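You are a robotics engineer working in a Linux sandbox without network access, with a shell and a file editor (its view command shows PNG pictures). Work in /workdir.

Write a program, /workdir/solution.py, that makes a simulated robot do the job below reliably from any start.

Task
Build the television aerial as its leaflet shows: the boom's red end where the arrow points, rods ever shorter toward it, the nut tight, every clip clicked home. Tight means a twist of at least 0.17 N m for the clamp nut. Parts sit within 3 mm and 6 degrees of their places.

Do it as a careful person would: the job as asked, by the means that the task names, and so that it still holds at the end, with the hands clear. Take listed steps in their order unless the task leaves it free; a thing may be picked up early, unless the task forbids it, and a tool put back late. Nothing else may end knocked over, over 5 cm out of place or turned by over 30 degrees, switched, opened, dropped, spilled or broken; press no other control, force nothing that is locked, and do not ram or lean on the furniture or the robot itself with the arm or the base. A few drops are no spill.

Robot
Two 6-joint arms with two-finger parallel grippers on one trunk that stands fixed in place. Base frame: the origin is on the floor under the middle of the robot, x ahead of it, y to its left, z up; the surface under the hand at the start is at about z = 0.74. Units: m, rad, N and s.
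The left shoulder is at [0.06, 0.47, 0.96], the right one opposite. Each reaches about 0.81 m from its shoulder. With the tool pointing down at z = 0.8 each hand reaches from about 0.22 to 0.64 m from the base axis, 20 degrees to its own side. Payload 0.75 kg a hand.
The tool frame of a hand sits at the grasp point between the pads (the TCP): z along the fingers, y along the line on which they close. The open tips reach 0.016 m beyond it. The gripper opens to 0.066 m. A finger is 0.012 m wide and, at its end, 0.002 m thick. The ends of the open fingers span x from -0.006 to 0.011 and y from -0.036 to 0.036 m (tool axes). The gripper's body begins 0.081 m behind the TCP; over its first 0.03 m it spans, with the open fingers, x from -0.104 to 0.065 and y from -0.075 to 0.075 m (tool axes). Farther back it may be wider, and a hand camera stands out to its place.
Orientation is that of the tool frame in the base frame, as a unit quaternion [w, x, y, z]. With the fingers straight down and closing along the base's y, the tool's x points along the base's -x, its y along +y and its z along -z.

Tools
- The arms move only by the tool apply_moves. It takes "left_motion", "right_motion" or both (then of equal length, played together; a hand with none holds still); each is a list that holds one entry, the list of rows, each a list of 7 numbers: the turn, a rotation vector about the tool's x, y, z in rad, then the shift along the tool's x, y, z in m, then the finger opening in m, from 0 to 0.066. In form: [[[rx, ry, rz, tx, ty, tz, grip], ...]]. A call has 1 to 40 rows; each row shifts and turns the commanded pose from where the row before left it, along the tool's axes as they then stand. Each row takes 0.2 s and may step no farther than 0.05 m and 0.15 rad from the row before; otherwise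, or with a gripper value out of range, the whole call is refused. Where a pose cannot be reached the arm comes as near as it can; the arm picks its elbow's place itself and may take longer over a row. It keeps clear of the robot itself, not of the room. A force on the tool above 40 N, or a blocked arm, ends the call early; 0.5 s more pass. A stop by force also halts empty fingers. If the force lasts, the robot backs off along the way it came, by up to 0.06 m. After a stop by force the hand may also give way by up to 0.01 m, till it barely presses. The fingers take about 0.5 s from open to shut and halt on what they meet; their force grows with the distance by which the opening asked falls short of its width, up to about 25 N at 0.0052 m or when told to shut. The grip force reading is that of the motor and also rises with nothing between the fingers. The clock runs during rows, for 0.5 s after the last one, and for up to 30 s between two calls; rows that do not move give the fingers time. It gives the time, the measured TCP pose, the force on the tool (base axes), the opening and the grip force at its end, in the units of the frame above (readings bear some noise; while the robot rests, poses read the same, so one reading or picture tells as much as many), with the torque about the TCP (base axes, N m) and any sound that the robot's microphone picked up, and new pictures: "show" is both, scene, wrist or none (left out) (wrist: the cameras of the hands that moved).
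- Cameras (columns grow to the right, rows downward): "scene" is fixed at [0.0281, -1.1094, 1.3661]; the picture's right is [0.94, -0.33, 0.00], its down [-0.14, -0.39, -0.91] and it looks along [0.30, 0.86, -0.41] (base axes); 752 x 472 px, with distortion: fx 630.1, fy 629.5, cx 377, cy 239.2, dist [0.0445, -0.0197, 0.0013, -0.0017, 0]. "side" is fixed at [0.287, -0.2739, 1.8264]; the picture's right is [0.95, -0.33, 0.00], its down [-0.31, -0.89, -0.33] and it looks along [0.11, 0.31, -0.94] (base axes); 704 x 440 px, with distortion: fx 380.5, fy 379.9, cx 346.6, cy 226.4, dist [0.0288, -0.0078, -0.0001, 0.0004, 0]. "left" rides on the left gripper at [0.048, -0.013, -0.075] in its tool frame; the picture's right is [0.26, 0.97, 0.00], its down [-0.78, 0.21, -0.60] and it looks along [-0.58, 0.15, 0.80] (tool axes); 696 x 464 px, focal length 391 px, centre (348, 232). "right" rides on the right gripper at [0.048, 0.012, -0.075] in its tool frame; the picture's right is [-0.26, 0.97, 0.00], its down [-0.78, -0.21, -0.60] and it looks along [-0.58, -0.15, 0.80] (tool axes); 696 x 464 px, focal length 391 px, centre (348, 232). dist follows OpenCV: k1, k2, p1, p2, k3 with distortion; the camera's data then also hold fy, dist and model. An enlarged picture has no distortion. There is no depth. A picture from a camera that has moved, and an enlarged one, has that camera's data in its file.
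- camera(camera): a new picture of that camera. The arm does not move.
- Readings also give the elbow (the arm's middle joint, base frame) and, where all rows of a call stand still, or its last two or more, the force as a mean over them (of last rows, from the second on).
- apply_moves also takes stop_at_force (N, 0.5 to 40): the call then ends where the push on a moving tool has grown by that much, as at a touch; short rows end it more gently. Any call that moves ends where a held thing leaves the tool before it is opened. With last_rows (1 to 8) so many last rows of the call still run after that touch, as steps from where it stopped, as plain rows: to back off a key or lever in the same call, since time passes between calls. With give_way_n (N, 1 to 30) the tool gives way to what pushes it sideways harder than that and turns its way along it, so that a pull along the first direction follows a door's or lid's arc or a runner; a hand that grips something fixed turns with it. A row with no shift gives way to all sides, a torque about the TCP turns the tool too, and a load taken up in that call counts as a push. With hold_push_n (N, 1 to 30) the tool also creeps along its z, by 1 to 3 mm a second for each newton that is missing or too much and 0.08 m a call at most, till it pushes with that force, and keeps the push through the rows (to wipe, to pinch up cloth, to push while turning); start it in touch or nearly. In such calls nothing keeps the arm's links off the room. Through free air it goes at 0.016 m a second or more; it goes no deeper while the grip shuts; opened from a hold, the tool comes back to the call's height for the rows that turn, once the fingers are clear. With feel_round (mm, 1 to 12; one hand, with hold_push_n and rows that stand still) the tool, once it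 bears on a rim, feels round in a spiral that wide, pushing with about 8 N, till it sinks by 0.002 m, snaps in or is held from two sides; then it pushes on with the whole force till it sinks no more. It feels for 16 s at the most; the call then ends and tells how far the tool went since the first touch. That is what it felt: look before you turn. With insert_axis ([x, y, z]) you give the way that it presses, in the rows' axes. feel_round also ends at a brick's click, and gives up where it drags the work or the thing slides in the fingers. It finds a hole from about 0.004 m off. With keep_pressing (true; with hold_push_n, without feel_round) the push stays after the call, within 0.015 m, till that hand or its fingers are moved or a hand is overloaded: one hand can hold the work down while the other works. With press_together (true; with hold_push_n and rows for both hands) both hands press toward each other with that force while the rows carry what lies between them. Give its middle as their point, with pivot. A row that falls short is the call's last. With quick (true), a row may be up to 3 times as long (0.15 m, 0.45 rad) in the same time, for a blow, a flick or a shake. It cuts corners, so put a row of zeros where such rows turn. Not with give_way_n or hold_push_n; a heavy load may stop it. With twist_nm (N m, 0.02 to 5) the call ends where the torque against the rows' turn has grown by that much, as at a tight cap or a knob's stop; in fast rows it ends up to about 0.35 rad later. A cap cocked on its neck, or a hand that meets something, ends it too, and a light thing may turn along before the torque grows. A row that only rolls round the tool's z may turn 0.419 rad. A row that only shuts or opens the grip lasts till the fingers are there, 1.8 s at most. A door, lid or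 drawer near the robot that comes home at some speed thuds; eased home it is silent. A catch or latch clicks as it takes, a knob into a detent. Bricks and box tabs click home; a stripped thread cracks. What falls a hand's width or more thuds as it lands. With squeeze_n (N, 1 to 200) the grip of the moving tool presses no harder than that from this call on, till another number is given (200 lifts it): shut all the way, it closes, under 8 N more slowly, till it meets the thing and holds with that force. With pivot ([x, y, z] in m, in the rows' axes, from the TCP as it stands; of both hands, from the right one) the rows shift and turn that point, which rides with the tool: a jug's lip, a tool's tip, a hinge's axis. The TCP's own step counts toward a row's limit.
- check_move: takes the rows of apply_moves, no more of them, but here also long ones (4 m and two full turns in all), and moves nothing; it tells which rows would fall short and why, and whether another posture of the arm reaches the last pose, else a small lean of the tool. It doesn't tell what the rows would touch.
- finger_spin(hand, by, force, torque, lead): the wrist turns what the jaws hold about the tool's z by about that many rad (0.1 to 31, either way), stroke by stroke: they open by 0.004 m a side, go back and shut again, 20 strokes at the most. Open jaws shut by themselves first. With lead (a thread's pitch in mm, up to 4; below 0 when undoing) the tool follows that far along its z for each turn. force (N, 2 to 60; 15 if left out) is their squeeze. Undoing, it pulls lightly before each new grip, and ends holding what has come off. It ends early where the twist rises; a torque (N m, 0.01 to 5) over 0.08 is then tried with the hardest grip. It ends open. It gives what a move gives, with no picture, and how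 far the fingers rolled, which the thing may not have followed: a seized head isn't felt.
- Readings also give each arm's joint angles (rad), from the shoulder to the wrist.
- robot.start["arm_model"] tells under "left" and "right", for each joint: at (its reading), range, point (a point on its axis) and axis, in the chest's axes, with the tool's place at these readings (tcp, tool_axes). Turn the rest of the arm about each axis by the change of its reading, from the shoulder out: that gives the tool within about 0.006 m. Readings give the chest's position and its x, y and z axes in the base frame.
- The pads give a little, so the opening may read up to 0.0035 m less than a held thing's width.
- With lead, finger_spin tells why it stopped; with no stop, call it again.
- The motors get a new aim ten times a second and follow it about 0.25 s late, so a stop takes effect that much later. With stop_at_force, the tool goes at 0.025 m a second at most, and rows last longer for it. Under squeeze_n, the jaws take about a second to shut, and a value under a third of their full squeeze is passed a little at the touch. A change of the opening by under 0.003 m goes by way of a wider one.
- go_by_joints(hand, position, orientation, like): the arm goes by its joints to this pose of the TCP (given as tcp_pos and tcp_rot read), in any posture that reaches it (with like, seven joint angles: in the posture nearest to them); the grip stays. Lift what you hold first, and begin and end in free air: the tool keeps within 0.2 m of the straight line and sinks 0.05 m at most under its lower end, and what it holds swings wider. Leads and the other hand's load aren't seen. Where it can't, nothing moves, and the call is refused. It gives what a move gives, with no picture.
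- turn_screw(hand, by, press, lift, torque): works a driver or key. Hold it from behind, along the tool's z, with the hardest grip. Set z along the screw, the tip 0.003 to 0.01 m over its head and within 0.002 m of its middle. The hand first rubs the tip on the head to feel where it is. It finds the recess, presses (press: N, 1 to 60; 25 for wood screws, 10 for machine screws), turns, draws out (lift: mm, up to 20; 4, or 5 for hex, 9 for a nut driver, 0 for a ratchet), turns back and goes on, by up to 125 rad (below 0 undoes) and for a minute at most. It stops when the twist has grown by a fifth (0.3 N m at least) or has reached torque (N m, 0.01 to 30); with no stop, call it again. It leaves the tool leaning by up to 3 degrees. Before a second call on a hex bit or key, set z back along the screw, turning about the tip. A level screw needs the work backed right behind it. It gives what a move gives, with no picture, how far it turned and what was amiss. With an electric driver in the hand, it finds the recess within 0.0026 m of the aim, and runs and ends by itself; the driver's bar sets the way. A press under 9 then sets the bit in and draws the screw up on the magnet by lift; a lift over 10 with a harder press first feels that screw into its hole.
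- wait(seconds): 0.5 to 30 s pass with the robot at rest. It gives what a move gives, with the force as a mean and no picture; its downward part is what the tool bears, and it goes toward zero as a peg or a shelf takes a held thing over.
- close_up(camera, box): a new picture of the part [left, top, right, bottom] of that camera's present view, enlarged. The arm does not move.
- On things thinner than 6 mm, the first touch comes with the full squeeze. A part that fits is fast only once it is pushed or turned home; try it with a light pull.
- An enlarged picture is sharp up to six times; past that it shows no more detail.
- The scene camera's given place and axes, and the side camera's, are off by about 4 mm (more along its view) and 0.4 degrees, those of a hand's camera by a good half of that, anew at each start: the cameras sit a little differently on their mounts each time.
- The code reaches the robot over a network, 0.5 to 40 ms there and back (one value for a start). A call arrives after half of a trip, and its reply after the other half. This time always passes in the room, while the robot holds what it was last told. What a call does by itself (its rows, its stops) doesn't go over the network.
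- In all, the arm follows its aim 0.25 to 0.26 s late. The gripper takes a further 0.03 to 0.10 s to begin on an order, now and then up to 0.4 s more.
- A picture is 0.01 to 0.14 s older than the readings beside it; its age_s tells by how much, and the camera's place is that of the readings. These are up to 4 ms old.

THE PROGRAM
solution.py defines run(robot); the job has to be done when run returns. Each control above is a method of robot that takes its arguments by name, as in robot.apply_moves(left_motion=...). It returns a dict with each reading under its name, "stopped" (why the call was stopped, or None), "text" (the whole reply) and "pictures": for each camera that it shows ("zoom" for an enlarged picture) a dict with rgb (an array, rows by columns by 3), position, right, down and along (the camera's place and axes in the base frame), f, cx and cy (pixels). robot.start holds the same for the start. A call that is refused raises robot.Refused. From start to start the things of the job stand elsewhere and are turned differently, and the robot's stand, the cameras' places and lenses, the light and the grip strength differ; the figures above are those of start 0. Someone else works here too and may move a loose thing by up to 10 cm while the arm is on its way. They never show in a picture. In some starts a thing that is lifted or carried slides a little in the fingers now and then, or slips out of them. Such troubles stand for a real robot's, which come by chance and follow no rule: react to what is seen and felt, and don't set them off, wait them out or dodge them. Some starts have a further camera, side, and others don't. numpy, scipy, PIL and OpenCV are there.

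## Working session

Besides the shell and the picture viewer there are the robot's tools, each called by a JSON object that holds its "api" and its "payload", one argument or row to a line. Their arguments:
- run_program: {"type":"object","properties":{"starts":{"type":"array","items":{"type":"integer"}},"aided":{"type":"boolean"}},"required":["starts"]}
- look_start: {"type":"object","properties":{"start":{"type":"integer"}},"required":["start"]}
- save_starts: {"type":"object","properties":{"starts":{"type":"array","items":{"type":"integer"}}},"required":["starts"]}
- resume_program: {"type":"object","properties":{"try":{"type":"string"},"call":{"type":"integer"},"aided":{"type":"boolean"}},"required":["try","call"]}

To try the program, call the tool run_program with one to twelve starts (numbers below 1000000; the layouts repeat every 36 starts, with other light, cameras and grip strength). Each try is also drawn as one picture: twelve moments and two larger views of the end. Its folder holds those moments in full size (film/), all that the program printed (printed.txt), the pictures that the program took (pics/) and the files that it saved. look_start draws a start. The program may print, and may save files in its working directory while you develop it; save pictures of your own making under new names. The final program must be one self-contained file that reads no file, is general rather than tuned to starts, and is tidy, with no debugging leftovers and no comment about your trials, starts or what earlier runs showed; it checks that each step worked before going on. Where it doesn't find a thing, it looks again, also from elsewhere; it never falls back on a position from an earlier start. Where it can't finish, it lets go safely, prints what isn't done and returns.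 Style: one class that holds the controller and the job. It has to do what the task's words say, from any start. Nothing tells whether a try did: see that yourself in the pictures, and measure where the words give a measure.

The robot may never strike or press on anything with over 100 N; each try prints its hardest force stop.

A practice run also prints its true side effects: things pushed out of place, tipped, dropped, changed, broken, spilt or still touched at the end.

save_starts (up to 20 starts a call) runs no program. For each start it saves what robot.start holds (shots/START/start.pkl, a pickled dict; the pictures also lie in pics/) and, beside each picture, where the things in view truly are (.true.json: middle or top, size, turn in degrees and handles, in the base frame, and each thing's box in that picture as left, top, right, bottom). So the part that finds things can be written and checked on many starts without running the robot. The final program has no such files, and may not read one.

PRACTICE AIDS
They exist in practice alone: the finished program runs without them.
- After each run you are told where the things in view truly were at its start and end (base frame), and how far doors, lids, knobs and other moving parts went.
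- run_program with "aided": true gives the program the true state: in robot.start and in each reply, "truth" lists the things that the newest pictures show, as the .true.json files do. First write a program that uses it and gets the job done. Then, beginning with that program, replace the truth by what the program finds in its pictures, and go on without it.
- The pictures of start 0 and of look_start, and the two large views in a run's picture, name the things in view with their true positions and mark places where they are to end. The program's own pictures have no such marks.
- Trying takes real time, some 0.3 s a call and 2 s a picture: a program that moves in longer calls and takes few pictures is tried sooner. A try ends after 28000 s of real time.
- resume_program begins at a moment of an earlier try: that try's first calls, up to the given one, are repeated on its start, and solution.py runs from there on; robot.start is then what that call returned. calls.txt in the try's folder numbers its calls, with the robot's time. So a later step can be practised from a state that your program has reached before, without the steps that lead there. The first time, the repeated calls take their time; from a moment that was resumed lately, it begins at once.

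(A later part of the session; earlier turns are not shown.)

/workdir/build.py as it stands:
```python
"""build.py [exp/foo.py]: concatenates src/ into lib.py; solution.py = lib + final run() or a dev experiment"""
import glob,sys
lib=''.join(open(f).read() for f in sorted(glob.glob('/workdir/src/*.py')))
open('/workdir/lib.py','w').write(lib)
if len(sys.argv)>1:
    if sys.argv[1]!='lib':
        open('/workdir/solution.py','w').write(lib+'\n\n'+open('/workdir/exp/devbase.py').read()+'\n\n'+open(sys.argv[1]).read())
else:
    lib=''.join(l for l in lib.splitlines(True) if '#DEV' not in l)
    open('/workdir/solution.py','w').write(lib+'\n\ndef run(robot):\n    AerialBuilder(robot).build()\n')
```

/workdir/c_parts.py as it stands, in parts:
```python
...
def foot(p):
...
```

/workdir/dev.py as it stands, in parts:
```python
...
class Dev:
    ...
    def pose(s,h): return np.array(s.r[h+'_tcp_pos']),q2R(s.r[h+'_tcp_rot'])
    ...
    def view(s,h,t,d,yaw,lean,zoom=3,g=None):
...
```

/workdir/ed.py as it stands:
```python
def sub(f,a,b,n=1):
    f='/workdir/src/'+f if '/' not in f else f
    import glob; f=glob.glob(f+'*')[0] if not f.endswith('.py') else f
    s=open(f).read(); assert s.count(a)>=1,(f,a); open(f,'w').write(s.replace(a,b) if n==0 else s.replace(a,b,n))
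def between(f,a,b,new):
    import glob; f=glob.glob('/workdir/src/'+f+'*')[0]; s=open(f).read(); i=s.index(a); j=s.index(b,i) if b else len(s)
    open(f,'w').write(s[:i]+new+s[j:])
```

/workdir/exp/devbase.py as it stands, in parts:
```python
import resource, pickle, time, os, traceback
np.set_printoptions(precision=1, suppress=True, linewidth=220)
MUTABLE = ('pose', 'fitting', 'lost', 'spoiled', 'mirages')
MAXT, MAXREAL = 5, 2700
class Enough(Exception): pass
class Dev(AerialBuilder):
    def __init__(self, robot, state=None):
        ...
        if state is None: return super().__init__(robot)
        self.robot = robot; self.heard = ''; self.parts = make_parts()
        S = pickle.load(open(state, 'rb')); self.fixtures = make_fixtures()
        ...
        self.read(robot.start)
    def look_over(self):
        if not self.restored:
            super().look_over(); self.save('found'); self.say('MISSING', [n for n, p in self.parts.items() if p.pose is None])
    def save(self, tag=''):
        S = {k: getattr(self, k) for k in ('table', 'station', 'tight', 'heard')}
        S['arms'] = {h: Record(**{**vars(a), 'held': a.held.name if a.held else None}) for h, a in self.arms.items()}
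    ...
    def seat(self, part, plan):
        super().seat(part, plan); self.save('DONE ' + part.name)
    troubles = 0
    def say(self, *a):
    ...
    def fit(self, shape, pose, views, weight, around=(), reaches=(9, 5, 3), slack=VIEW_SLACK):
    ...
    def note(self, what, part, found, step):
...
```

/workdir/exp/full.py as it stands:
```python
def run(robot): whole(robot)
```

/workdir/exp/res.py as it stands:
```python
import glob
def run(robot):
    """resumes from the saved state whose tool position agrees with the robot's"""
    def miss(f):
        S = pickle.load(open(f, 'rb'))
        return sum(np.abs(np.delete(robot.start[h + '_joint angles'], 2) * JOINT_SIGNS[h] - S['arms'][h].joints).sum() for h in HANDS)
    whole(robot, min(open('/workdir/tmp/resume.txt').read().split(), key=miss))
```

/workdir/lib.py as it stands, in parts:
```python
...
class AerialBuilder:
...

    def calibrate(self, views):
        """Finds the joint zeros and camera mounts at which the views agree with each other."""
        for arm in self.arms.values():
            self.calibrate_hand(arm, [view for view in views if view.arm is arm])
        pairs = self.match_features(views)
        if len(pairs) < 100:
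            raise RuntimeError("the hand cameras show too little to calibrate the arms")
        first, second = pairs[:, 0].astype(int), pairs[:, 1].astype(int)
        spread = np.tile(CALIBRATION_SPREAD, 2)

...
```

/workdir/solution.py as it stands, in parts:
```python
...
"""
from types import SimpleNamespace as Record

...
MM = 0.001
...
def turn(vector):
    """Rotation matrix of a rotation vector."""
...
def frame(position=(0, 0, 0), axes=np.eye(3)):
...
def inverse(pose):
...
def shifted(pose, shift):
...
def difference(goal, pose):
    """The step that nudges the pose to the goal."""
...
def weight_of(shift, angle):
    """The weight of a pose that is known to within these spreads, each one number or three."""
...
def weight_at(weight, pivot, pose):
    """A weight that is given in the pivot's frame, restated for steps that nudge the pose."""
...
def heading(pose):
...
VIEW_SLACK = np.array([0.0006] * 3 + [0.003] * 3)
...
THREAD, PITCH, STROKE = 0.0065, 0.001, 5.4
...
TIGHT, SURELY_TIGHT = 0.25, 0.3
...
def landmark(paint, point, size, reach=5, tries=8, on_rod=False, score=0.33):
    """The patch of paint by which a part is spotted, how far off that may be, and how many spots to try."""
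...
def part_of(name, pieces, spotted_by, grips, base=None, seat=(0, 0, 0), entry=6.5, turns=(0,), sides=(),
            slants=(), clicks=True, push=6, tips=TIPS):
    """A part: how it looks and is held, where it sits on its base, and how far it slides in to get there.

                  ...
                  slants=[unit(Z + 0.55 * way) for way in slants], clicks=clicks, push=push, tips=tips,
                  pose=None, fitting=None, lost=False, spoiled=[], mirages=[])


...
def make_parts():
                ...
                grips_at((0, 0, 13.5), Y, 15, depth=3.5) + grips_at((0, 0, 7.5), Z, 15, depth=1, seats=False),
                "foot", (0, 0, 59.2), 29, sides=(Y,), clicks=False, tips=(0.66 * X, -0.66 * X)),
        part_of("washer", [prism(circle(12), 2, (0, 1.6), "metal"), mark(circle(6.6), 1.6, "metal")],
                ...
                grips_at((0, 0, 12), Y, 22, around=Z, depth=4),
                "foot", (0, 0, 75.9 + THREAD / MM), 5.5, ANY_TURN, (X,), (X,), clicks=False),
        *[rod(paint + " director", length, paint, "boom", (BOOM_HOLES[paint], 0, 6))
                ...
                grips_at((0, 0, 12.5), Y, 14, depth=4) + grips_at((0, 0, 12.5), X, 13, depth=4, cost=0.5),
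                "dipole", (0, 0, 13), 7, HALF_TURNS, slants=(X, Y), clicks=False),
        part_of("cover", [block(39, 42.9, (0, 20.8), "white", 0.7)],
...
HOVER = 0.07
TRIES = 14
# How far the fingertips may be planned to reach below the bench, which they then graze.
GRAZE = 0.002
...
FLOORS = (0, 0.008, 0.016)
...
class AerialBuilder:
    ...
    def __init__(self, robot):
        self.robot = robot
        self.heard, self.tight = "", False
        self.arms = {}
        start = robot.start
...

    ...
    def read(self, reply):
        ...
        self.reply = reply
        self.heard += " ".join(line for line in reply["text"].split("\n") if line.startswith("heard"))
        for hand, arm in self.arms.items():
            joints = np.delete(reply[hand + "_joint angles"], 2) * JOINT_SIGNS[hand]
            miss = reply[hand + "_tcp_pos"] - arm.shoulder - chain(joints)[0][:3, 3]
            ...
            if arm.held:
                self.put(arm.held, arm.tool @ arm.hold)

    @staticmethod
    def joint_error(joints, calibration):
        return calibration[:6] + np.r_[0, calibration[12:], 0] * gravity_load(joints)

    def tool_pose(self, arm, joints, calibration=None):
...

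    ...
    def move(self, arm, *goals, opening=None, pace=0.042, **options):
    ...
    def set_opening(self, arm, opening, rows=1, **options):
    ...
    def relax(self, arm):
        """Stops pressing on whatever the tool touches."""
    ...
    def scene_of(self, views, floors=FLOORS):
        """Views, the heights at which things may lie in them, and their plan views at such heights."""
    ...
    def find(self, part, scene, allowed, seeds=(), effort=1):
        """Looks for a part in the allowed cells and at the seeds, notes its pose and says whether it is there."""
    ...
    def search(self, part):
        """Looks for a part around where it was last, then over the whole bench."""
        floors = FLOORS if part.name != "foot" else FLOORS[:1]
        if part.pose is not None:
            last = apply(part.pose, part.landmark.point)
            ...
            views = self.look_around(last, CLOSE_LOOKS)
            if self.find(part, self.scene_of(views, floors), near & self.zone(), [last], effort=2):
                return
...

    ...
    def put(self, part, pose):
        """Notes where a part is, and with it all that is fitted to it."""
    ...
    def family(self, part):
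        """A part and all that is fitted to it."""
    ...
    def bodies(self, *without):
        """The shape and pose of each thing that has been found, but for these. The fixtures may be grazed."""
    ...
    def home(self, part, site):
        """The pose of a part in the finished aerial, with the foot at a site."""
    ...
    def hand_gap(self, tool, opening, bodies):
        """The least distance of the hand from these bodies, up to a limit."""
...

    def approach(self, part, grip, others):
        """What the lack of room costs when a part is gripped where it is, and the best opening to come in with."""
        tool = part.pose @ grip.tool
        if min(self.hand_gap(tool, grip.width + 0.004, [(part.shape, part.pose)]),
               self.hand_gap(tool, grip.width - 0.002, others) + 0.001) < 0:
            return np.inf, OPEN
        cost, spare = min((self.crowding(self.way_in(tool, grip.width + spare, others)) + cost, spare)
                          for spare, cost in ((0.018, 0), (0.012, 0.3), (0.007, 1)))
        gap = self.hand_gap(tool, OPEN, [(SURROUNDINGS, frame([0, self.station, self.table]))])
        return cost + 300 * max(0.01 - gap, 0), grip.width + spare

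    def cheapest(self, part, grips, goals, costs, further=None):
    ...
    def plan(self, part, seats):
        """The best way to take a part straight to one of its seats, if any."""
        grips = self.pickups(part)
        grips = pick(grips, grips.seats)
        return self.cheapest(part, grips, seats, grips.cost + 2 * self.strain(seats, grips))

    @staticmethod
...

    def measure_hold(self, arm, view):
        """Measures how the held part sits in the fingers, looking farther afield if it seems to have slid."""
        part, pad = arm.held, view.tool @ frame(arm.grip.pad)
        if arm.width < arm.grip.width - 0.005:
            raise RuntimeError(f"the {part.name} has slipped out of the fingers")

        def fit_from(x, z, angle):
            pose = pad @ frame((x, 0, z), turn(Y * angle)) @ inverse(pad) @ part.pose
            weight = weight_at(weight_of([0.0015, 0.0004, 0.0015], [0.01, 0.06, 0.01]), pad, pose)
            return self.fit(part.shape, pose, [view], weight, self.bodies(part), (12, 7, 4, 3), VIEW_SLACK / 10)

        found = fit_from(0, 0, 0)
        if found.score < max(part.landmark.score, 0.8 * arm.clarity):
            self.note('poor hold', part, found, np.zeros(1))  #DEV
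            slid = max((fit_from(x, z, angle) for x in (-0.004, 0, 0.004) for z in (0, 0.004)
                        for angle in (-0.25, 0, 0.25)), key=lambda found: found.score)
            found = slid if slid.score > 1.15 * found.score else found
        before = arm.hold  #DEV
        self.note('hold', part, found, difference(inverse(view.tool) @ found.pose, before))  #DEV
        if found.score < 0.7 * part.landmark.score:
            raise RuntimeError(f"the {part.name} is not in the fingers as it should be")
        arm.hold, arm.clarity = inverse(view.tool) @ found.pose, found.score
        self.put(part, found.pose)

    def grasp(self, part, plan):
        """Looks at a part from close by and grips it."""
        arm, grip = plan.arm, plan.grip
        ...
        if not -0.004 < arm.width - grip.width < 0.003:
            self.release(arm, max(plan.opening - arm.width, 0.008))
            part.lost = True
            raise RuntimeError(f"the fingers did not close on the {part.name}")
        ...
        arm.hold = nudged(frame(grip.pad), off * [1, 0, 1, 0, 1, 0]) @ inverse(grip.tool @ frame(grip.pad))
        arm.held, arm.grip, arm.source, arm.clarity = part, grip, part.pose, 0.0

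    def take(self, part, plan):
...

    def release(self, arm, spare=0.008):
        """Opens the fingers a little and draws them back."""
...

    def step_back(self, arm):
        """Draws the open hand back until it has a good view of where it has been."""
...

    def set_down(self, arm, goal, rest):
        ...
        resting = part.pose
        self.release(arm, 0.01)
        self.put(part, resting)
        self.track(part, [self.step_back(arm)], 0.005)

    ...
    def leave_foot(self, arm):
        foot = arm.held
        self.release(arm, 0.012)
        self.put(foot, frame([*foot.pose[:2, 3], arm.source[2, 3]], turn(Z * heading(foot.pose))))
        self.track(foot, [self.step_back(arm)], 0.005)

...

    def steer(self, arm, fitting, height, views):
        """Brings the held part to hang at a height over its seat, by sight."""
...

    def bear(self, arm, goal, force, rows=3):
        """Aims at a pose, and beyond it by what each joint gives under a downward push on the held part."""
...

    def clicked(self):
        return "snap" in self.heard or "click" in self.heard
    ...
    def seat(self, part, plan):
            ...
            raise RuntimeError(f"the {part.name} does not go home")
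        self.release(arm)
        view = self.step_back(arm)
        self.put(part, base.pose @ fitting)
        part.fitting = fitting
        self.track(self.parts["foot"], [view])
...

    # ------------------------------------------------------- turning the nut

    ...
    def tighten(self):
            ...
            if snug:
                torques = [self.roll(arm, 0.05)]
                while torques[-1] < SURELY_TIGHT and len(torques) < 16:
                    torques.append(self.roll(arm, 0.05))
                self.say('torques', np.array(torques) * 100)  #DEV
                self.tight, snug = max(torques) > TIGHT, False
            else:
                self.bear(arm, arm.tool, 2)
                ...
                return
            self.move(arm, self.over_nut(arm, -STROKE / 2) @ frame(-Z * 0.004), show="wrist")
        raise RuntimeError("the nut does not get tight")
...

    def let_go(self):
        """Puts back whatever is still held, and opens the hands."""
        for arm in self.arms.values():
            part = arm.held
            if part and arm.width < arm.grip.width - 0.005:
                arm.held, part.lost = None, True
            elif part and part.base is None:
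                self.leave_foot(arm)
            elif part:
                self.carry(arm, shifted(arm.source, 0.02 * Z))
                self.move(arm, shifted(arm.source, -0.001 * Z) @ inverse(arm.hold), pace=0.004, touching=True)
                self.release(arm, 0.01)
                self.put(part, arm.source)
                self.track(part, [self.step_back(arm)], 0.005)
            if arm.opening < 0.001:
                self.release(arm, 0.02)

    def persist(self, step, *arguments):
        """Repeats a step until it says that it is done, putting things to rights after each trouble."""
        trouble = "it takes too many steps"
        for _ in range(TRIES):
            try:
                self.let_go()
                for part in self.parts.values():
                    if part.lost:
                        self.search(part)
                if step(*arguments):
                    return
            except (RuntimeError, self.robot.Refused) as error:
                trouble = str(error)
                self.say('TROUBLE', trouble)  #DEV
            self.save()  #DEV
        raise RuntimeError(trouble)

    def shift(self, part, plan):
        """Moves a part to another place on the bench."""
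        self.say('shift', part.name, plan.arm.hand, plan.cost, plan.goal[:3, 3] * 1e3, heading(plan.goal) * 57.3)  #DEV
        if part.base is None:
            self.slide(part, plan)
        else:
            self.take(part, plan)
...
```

View /workdir/tmp/m.png

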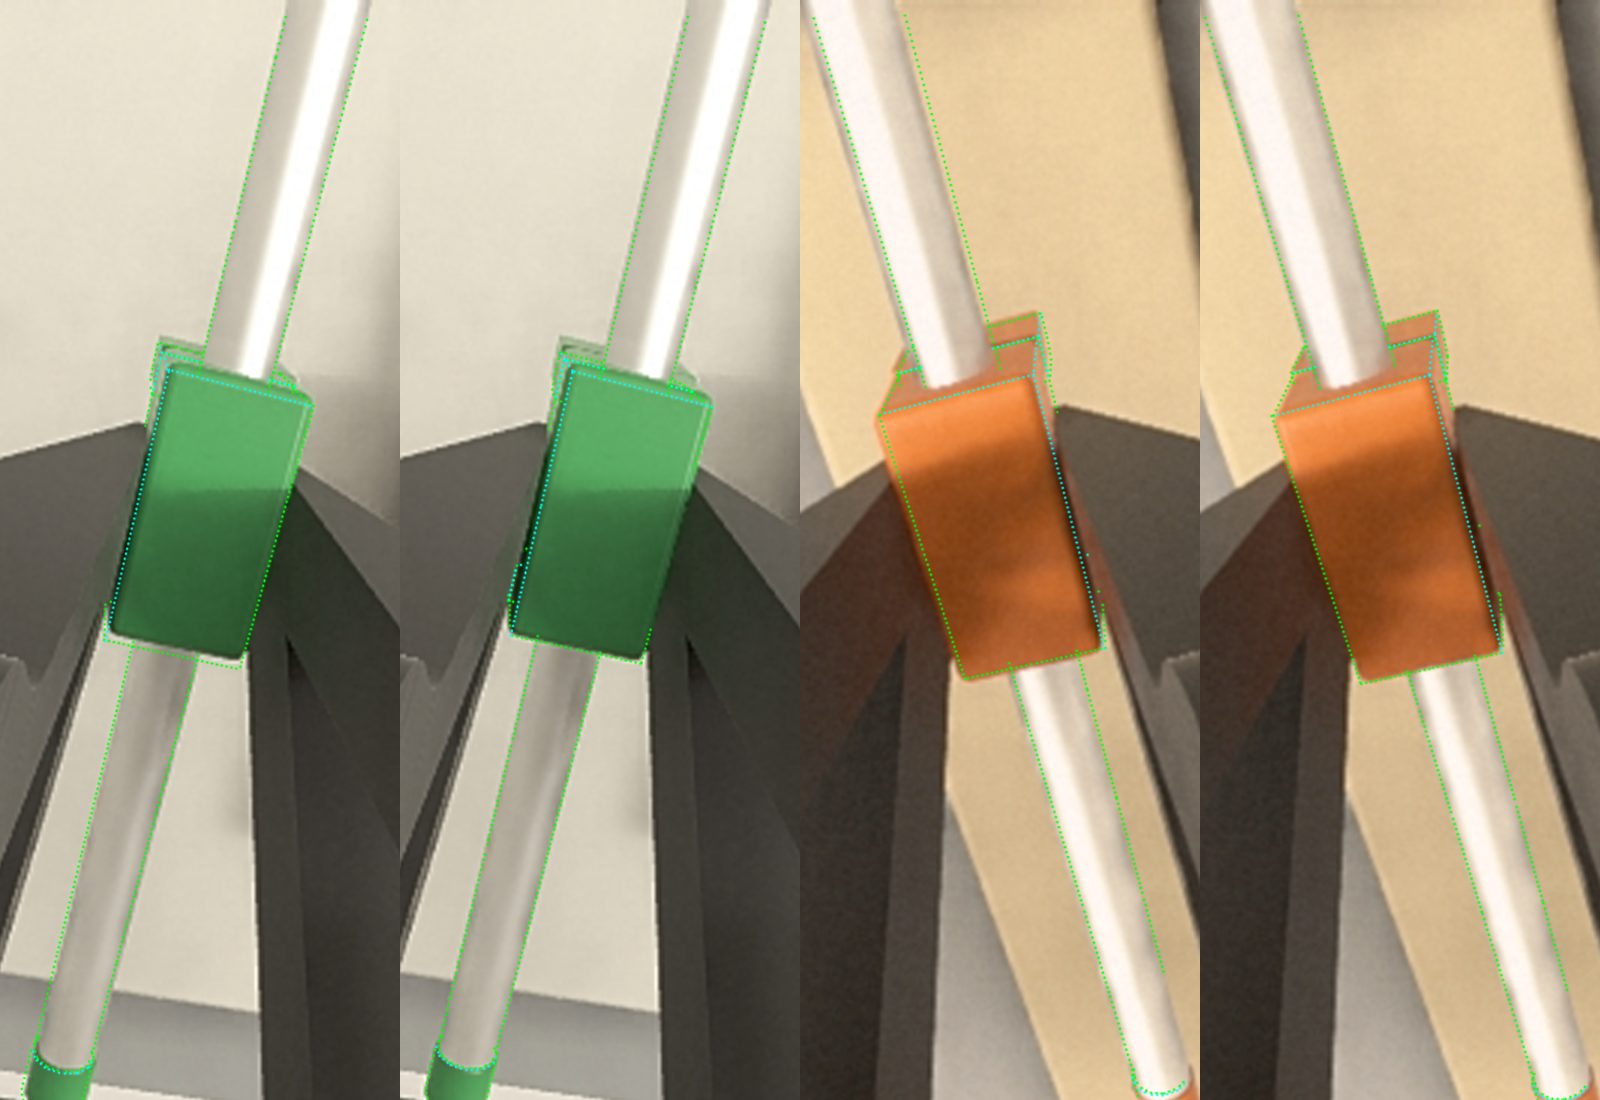

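```bash
cd /workdir && export OMP_NUM_THREADS=1 && cp -r src tmp/src_2040 && cat > tmp/e.py <<'E'
from ed import *
# ---- sounds
sub('00','from types import','import re\nfrom types import')
sub('30','''        self.heard, self.tight = "", False
''','''        self.sited, self.tight = False, False
        # The last sound of a clip, where the last one popped out, and how many have snapped in and stayed.
        self.sound, self.pop_place, self.clicks = None, np.zeros(3), 0
''')
sub('40','''        self.heard += " ".join(line for line in reply["text"].split("\\n") if line.startswith("heard"))
''','')
sub('40','''                self.put(arm.held, arm.tool @ arm.hold)
''','''                self.put(arm.held, arm.tool @ arm.hold)
        for self.sound in re.findall(r"\\b(?:snap|pop)", " ".join(re.findall("heard.*", reply["text"]))):
            self.clicks += 1 if self.sound == "snap" else -1
            if self.sound == "pop":
                self.pop_place = min(self.arms.values(), key=lambda arm: arm.tool[2, 3]).tool[:3, 3]
''')
# ---- planning
sub('60','''        tool = part.pose @ grip.tool
        if min(self.hand_gap(tool, grip.width + 0.004, [(part.shape, part.pose)]),
''','''        tool, own = part.pose @ grip.tool, [(member.shape, member.pose) for member in self.family(part)]
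        if min(self.hand_gap(tool, grip.width + 0.004, own),
''')
sub('60','''        cost, spare = min((self.crowding(self.way_in(tool, grip.width + spare, others)) + cost, spare)
                          for spare, cost in ((0.018, 0), (0.012, 0.3), (0.007, 1)))
''','''        cost, opening = self.best_opening(tool, grip.width, others)
''')
sub('60','''        return cost + 300 * max(0.01 - gap, 0), grip.width + spare
''','''        return cost + 300 * max(0.01 - gap, 0), opening
''')
sub('60','''    def approach(self,''','''    def best_opening(self, tool, width, others):
        """What the lack of room costs the hand around a thing of this width, and the opening that suits best."""
        return min((self.crowding(self.way_in(tool, width + spare, others)) + cost, width + spare)
                   for spare, cost in ((0.018, 0), (0.012, 0.3), (0.007, 1)))

    def approach(self,''')
sub('60','''    @staticmethod
    def standing(''','''    def plan_in_place(self, part):
        """The best way to grip a part where it is, if any."""
        grips = self.pickups(part)
        return self.cheapest(part, grips, part.pose[None], grips.cost[None].copy())

    @staticmethod
    def standing(''')
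sub('60','''            grips = self.pickups(part)
            plan_in_place = self.cheapest(part, grips, part.pose[None], grips.cost[None].copy())
            cost += plan_in_place.cost if plan_in_place else np.inf
''','''            in_place = self.plan_in_place(part)
            cost += in_place.cost if in_place else np.inf
''')
# ---- holding
between('70','    def measure_hold(self','    def grasp(','''    def measure_hold(self, arm, view):
        """Measures how the held part sits in the fingers: as it was gripped, unless it has plainly slid."""
        part, pad = arm.held, view.tool @ frame(arm.grip.pad)
        if arm.width < arm.grip.width - 0.005:
            raise RuntimeError(f"the {part.name} has slipped out of the fingers")

        def fit_from(pose, spread):
            weight = weight_at(weight_of([spread, 0.0004, spread], [0.01, 35 * spread, 0.01]), pad, pose)
            return self.fit(part.shape, pose, [view], weight, self.bodies(part), (12, 7, 4, 3), VIEW_SLACK / 10)

        found, slid = fit_from(view.tool @ arm.anchor, 0.0006), [fit_from(part.pose, 0.0016)]
        if max(found.score, slid[0].score) < max(part.landmark.score, 0.8 * arm.clarity):
            self.note('poor hold', part, found, np.zeros(1))  #DEV
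            slid += [fit_from(pad @ frame((x, 0, z), turn(Y * angle)) @ inverse(pad) @ part.pose, 0.0016)
                     for x in (-0.004, 0, 0.004) for z in (0, 0.004) for angle in (-0.25, 0, 0.25)]
        best = max(slid, key=lambda found: found.score)
        if best.score > 1.12 * found.score:
            self.say('   slid', part.name, found.score, best.score)  #DEV
            found, arm.anchor = best, inverse(view.tool) @ best.pose
        self.note('hold', part, found, difference(inverse(view.tool) @ found.pose, arm.hold))  #DEV
        if found.score < 0.7 * part.landmark.score:
            raise RuntimeError(f"the {part.name} is not in the fingers as it should be")
        arm.hold, arm.clarity = inverse(view.tool) @ found.pose, found.score
        self.put(part, found.pose)

''')
sub('70','''            self.release(arm, max(plan.opening - arm.width, 0.008))
''','''            self.release(arm, max(plan.opening, arm.width + 0.008))
''')
sub('70','''        arm.held, arm.grip, arm.source, arm.clarity = part, grip, part.pose, 0.0
''','''        arm.held, arm.grip, arm.anchor, arm.clarity = part, grip, arm.hold, 0.0
        if part.pose[2, 3] < self.table + 0.045 and part.fitting is None:
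            part.source = part.pose
''')
between('70','    def release(self','    def step_back(','''    def release(self, arm, opening=None, push=0):
        """Opens the fingers and draws them back. A clip is let go under a light push, lest it be pulled out."""
        opening = opening or self.best_opening(arm.tool, arm.width + 0.001, self.bodies(*self.family(arm.held)))[1]
        if push:
            self.bear(arm, arm.tool, push, rows=1)
        else:
            self.relax(arm)
        arm.held, tool = None, arm.tool
        self.set_opening(arm, opening)
        self.move(arm, tool @ frame(-Z * 0.03), pace=0.015)

''')
sub('70','''        self.release(arm, 0.01)
        self.put(part, resting)''','''        self.release(arm)
        self.put(part, resting)''')
sub('70','''        self.release(arm, 0.012)
        self.put(foot, frame([*foot.pose[:2, 3], arm.source[2, 3]]''','''        self.release(arm)
        self.put(foot, frame([*foot.pose[:2, 3], foot.source[2, 3]]''')
sub('10','pose=None, fitting=None, lost=False,','pose=None, fitting=None, source=None, lost=False,')
sub('10','clicks=True, push=6,','clicks=True, push=12,')
sub('10','"foot", (0, 0, 59.2), 29, sides=(Y,), clicks=False,','"foot", (0, 0, 59.2), 29, sides=(Y,), clicks=False, push=8,')
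sub('10','ANY_TURN, (X,), (X,), clicks=False)','ANY_TURN, (X,), (X,), clicks=False, push=6)')
sub('10','slants=(X, Y), clicks=False)','slants=(X, Y), clicks=False, push=4)')
sub('10','TRIES = 14\n','''# How many steps the job may take, and how many of them may fail in a row.
STEPS, TRIES = 160, 10
# The moment about its post that the foot bears before it tips.
TIPPING = 1.6
''')
between('70','    def steer(self','    def bear(','''    def steer(self, arm, fitting, views):
        """Lets the held part down to hang over its seat, by sight. It only sinks, as the joints have play."""
        for height in arm.held.entry + np.array([0.01, 0.0075, 0.005]):
            self.move(arm, self.over_seat(arm, fitting, height), pace=0.008)
            miss = self.sight(arm, fitting, views)
            if np.hypot(*miss[:2]) < 0.0016 and np.linalg.norm(miss[3:]) < 0.03:
                return
        if np.hypot(*miss[:2]) > 0.005 or np.linalg.norm(miss[3:]) > 0.1:
            raise RuntimeError(f"the {arm.held.name} cannot be brought over its seat")

''')
between('70','    def clicked(self','    # ------------------------------------------------------- turning','''    def pushes(self, part):
        """Ever harder pushes on a part, short of tipping the foot."""
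        lever = np.linalg.norm((part.pose - self.parts["foot"].pose)[:2, 3])
        return np.arange(2, min(part.push, TIPPING / max(lever, MM)) + 0.5, 2)

    def insert(self, arm, fitting, views, strays):
        """Lowers the held part into its seat and presses it home; says whether it got there.

        The aim allows for how far earlier landings strayed."""
        part, depth = arm.held, max(arm.held.entry - 0.009, 0.0005)
        self.steer(arm, fitting, views)
        bias = sum(strays, np.zeros(3)) / (len(strays) + 0.7)
        self.move(arm, self.over_seat(arm, fitting @ frame(-bias), depth), pace=0.002, touching=True)
        goal, miss = self.over_seat(arm, fitting, 0), self.sight(arm, fitting, views)
        strays.append(np.clip(miss[:3] + bias, -0.002, 0.002) * [1, 1, 0])
        has_entered = miss[2] < part.entry - 0.0025
        if np.hypot(*miss[:2]) > (0.003 if has_entered else 0.0013 if part.push else 0):
            return self.sound == "snap"
        if not part.push:
            return True
        if depth > 0.001 and has_entered:
            self.move(arm, goal, pace=0.003, touching=True)
        for force in self.pushes(part):
            if self.sound == "snap" or (force > 2 and miss[2] > part.entry - 0.0025):
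                break
            self.bear(arm, goal, force)
            miss = self.sight(arm, fitting, views)
            if not part.clicks and miss[2] < 0.0015:
                break
        return self.sound == "snap" if part.clicks else np.abs(miss[:3]).max() < 0.003

    def sits_home(self, part, views):
        """Whether the views show a part in its seat."""
        self.track(self.parts["foot"], views)
        found = self.fit(part.shape, part.pose, views, weight_of(0.002, 0.03), self.bodies(part))
        miss = difference(inverse(part.pose) @ found.pose, np.eye(4))
        self.note('check', part, found, miss)  #DEV
        return found.score > part.landmark.score and np.abs(miss[:3]).max() < 0.003 and np.hypot(*miss[3:5]) < 0.09

    def seat(self, part, plan):
        """Takes a part to its seat, and lets go of it only when it is home."""
        arm, base, views, strays = plan.arm, self.parts[part.base], [], []
        fitting = inverse(base.pose) @ plan.goal
        self.take(part, plan)
        self.carry(arm, shifted(plan.goal, Z * (part.entry + 0.025)))
        self.sight(arm, fitting, views)
        self.sound = None
        while not self.insert(arm, fitting, views, strays):
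            self.move(arm, self.over_seat(arm, fitting, part.entry + 0.02), pace=0.008)
            if len(strays) == TRIES:
                raise RuntimeError(f"the {part.name} does not go home")
        self.release(arm, push=2 * part.clicks)
        part.fitting = fitting
        self.put(base, base.pose)
        if not self.sits_home(part, [self.step_back(arm)]) and not part.clicks:
            part.lost = True
            raise RuntimeError(f"the {part.name} does not sit in its place")

    def clips(self):
        return [part for part in self.parts.values() if part.clicks and part.fitting is not None]

    def press_clips(self):
        """Presses the clips home again, from the place where one popped out, until that one has snapped back."""
        for part in sorted(self.clips(), key=lambda part: np.linalg.norm(part.pose[:3, 3] + 0.02 * Z - self.pop_place)):
            plan = self.plan_in_place(part) if self.clicks < len(self.clips()) else None
            if plan:
                self.say('press', part.name, self.clicks, len(self.clips()))  #DEV
                self.grasp(part, plan)
                goal = plan.arm.tool
                for force in self.pushes(part):
                    if self.clicks < len(self.clips()):
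                        self.bear(plan.arm, goal, force)
                self.release(plan.arm, push=2)
                self.track(self.parts["foot"], [self.step_back(plan.arm)])
        self.clicks = len(self.clips())

''')
sub('70','''                torques = [self.roll(arm, 0.05)]
                while torques[-1] < SURELY_TIGHT and len(torques) < 16:
                    torques.append(self.roll(arm, 0.05))
                self.say('torques', np.array(torques) * 100)  #DEV
                self.tight, snug = max(torques) > TIGHT, False
''','''                torques = [self.roll(arm, 0.04) for _ in range(3)]
                while np.mean(torques[-3:]) < SURELY_TIGHT and len(torques) < 20:
                    torques.append(self.roll(arm, 0.04))
                self.say('torques', np.array(torques) * 100)  #DEV
                self.tight, snug = np.convolve(torques, np.ones(3) / 3).max() > TIGHT, False
''')
between('70','''                view = self.step_back(arm)
                self.track(foot, [view])
                found = self.fit(nut.shape''','''            self.move(arm, self.over_nut(arm, -STROKE / 2) @ frame(-Z * 0.004)''','''                nut.fitting = shifted(nut.seat, -THREAD * Z)
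                nut.lost = not self.sits_home(nut, [self.step_back(arm)])
                return
''')
# ---- search
sub('58','''        floors = FLOORS if part.name != "foot" else FLOORS[:1]
''','''        floors = FLOORS if part.base else FLOORS[:1]
        self.sited &= part.base is not None
''')
sub('58','''            if self.find(part, self.scene_of(views, floors), near''','''            if part.fitting is not None and self.sits_home(part, views):
                part.lost = False
                return
            part.fitting = None
            if self.find(part, self.scene_of(views, floors), near''')
between('80','    def let_go(self',None,'''    def let_go(self):
        """Puts back whatever is still held, and opens the hands."""
        for arm in self.arms.values():
            part = arm.held
            if part and arm.width < arm.grip.width - 0.005:
                arm.held, part.lost = None, True
            elif part and part.base is None:
                self.leave_foot(arm)
            elif part and part.fitting is not None:
                self.release(arm, push=2)
            elif part:
                self.carry(arm, shifted(part.source, 0.02 * Z))
                self.move(arm, shifted(part.source, -0.001 * Z) @ inverse(arm.hold), pace=0.004, touching=True)
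                self.release(arm)
                self.put(part, part.source)
                self.track(part, [self.step_back(arm)], 0.005)
            if arm.opening < 0.001:
                self.release(arm, arm.width + 0.02)

    def shift(self, part, plan):
        """Moves a part to another place on the bench."""
        self.say('shift', part.name, plan.arm.hand, plan.cost, plan.goal[:3, 3] * 1e3, heading(plan.goal) * 57.3)  #DEV
        if part.base is None:
            self.slide(part, plan)
        else:
            self.take(part, plan)
            self.set_down(plan.arm, plan.goal, plan.rest)
        part.spoiled.clear()

    def install(self, part):
        """Takes a part to its seat, or one step toward it."""
        if part.pose is None:
            self.search(part)
        mover, plan = self.route(part)
        if plan.rest is None:
            self.say('seat', part.name, plan.arm.hand, plan.cost, (plan.goal @ plan.grip.tool)[:3, 2] * 100)  #DEV
            self.seat(part, plan)
        else:
            self.shift(mover, plan)

    def undone(self):
        """What is left to do, in the order of the leaflet: for each item, its words and the means to it."""
        items = [("putting the foot in place", self.set_foot)] * (not self.sited)
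        items += [("pressing home a clip that popped out", self.press_clips)] * (self.clicks < len(self.clips()))
        for part in self.parts.values():
            if part.base and (part.fitting is None or part.lost):
                items.append((f"fitting the {part.name}", partial(self.install, part)))
            if part.name == "nut" and not self.tight:
                items.append(("tightening the nut", self.tighten))
        return items

    def set_foot(self):
        """One step toward having the foot at a clear site."""
        step = self.foot_step()
        self.sited = step is None
        if step:
            self.shift(*step)

    def advance(self):
        """Puts right what the last step left amiss, and takes the next one."""
        self.let_go()
        for part in self.parts.values():
            if part.lost:
                self.search(part)
        self.clicks = min(self.clicks, len(self.clips()))
        for _, step in self.undone()[:1]:
            step()

    def attempt(self, step, tries):
        """Tries a step until it goes through without trouble; says whether it did."""
        for _ in range(tries):
            try:
                step()
                self.save()  #DEV
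                return True
            except (RuntimeError, self.robot.Refused) as trouble:
                print("Trouble:", trouble)
                self.say('TROUBLE', trouble)  #DEV
                self.save()  #DEV
        return False

    def withdraw(self):
        self.let_go()
        for arm in self.arms.values():
            self.park(arm)

    def build(self):
        """Does the whole job, and says what could not be done."""
        if self.attempt(self.look_over, 2):
            for _ in range(STEPS):
                if not (self.undone() and self.attempt(self.advance, TRIES)):
                    break
        self.attempt(self.withdraw, 3)
        undone = [words for words, _ in self.undone()]
        print("Not done: " + ", ".join(undone) if undone else "The aerial is built.")
''')
sub('00','import re\n','import re\nfrom functools import partial\n')
f='/workdir/exp/devbase.py'
sub(f,"'lost', 'spoiled',","'source', 'lost', 'spoiled',")
sub(f,"('table', 'station', 'tight', 'heard')","('table', 'station', 'tight', 'sited', 'sound', 'pop_place', 'clicks')")
sub(f,"self.heard = ''; ","self.sited, self.sound, self.pop_place, self.clicks = False, None, np.zeros(3), 0; ")
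sub(f,"super().look_over(); self.save('found'); ","super().look_over(); ")
sub(f,"super().seat(part, plan); self.save('DONE ' + part.name)","super().seat(part, plan); self.say('DONE', part.name)")
E
python3 tmp/e.py && python3 build.py exp/full.py && python3 -m pyflakes solution.py 2>&1 | head; python3 tplan.py 3 11
```

```text
python3.13: No module named pyflakes
3 9s st -83 site 400 -70 90 foot 494 -81 -86 | boom:r2(1,0)->296,-169,88 grey:l1(8,8)->412,227,-2 balun:r1(0,0)->362,-397,-2 foot:r2(8,8)->420,-90,90 | 6s | red:l1(0,0)->302,-19,-2 brown:l1(0,0)->302,-19,-2 orange:l8(30,30) blue:l12(50,50)->540,297,118
11 9s st 6 site 425 -90 90 foot 605 -98 -87 | boom:r28(0,52)->325,-15,93 bracket:r1(0,0)->369,-389,3 cover:r1(0,0)->444,-384,3 balun:r2(0,0)->284,-218,-87 nut:r1(0,0)->363,-289,-177 foot:r6(30,30)->425,-130,85 | 6s | red:l3(12,12)->323,-15,-27 brown:l1(7,8)->322,9,3 orange:l9(41,41)->322,9,-177
```

```bash
cd /workdir && python3 - <<'E'
from ed import *
f='/workdir/exp/devbase.py'
sub(f,'''    def look_over(self):
        if not self.restored:
            super().look_over(); ''','''    def calibrate(self, views):
        self.lock = open('/tmp/aerial_lock%d' % (os.getpid() // 3 % 2), 'a'); fcntl.flock(self.lock, fcntl.LOCK_EX)
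        super().calibrate(views)
    def look_over(self):
        if not self.restored:
            try: super().look_over()
            finally: self.found = None; gc.collect(); ctypes.CDLL('libc.so.6').malloc_trim(0); self.lock.close()
            ''')
sub(f,'import resource,','import fcntl, gc, ctypes, resource,')
sub(f,'MAXT, MAXREAL = 5, 2700','MAXT, MAXREAL = 6, 3600')
E
python3 -c "
import ctypes; print(ctypes.CDLL('libc.so.6').malloc_trim(0))"; python3 build.py exp/full.py; cat > rep.sh <<'E'
#!/bin/bash
# rep.sh RUN : short report of a batch
for d in runs/$1_*; do echo "== $d $(tail -1 $d/log.txt | cut -c1-70) done:$(grep -c DONE $d/log.txt) sights:$(grep -c sight $d/log.txt)"; grep "TROUBLE\|pop\|thud\|crack\|press\|Error\|MISSING \['\|stopped\|torques" $d/log.txt | grep -v "torque grew" | cut -c1-150 | head -${2:-12}; done
E
chmod +x rep.sh
```

```text
1
```

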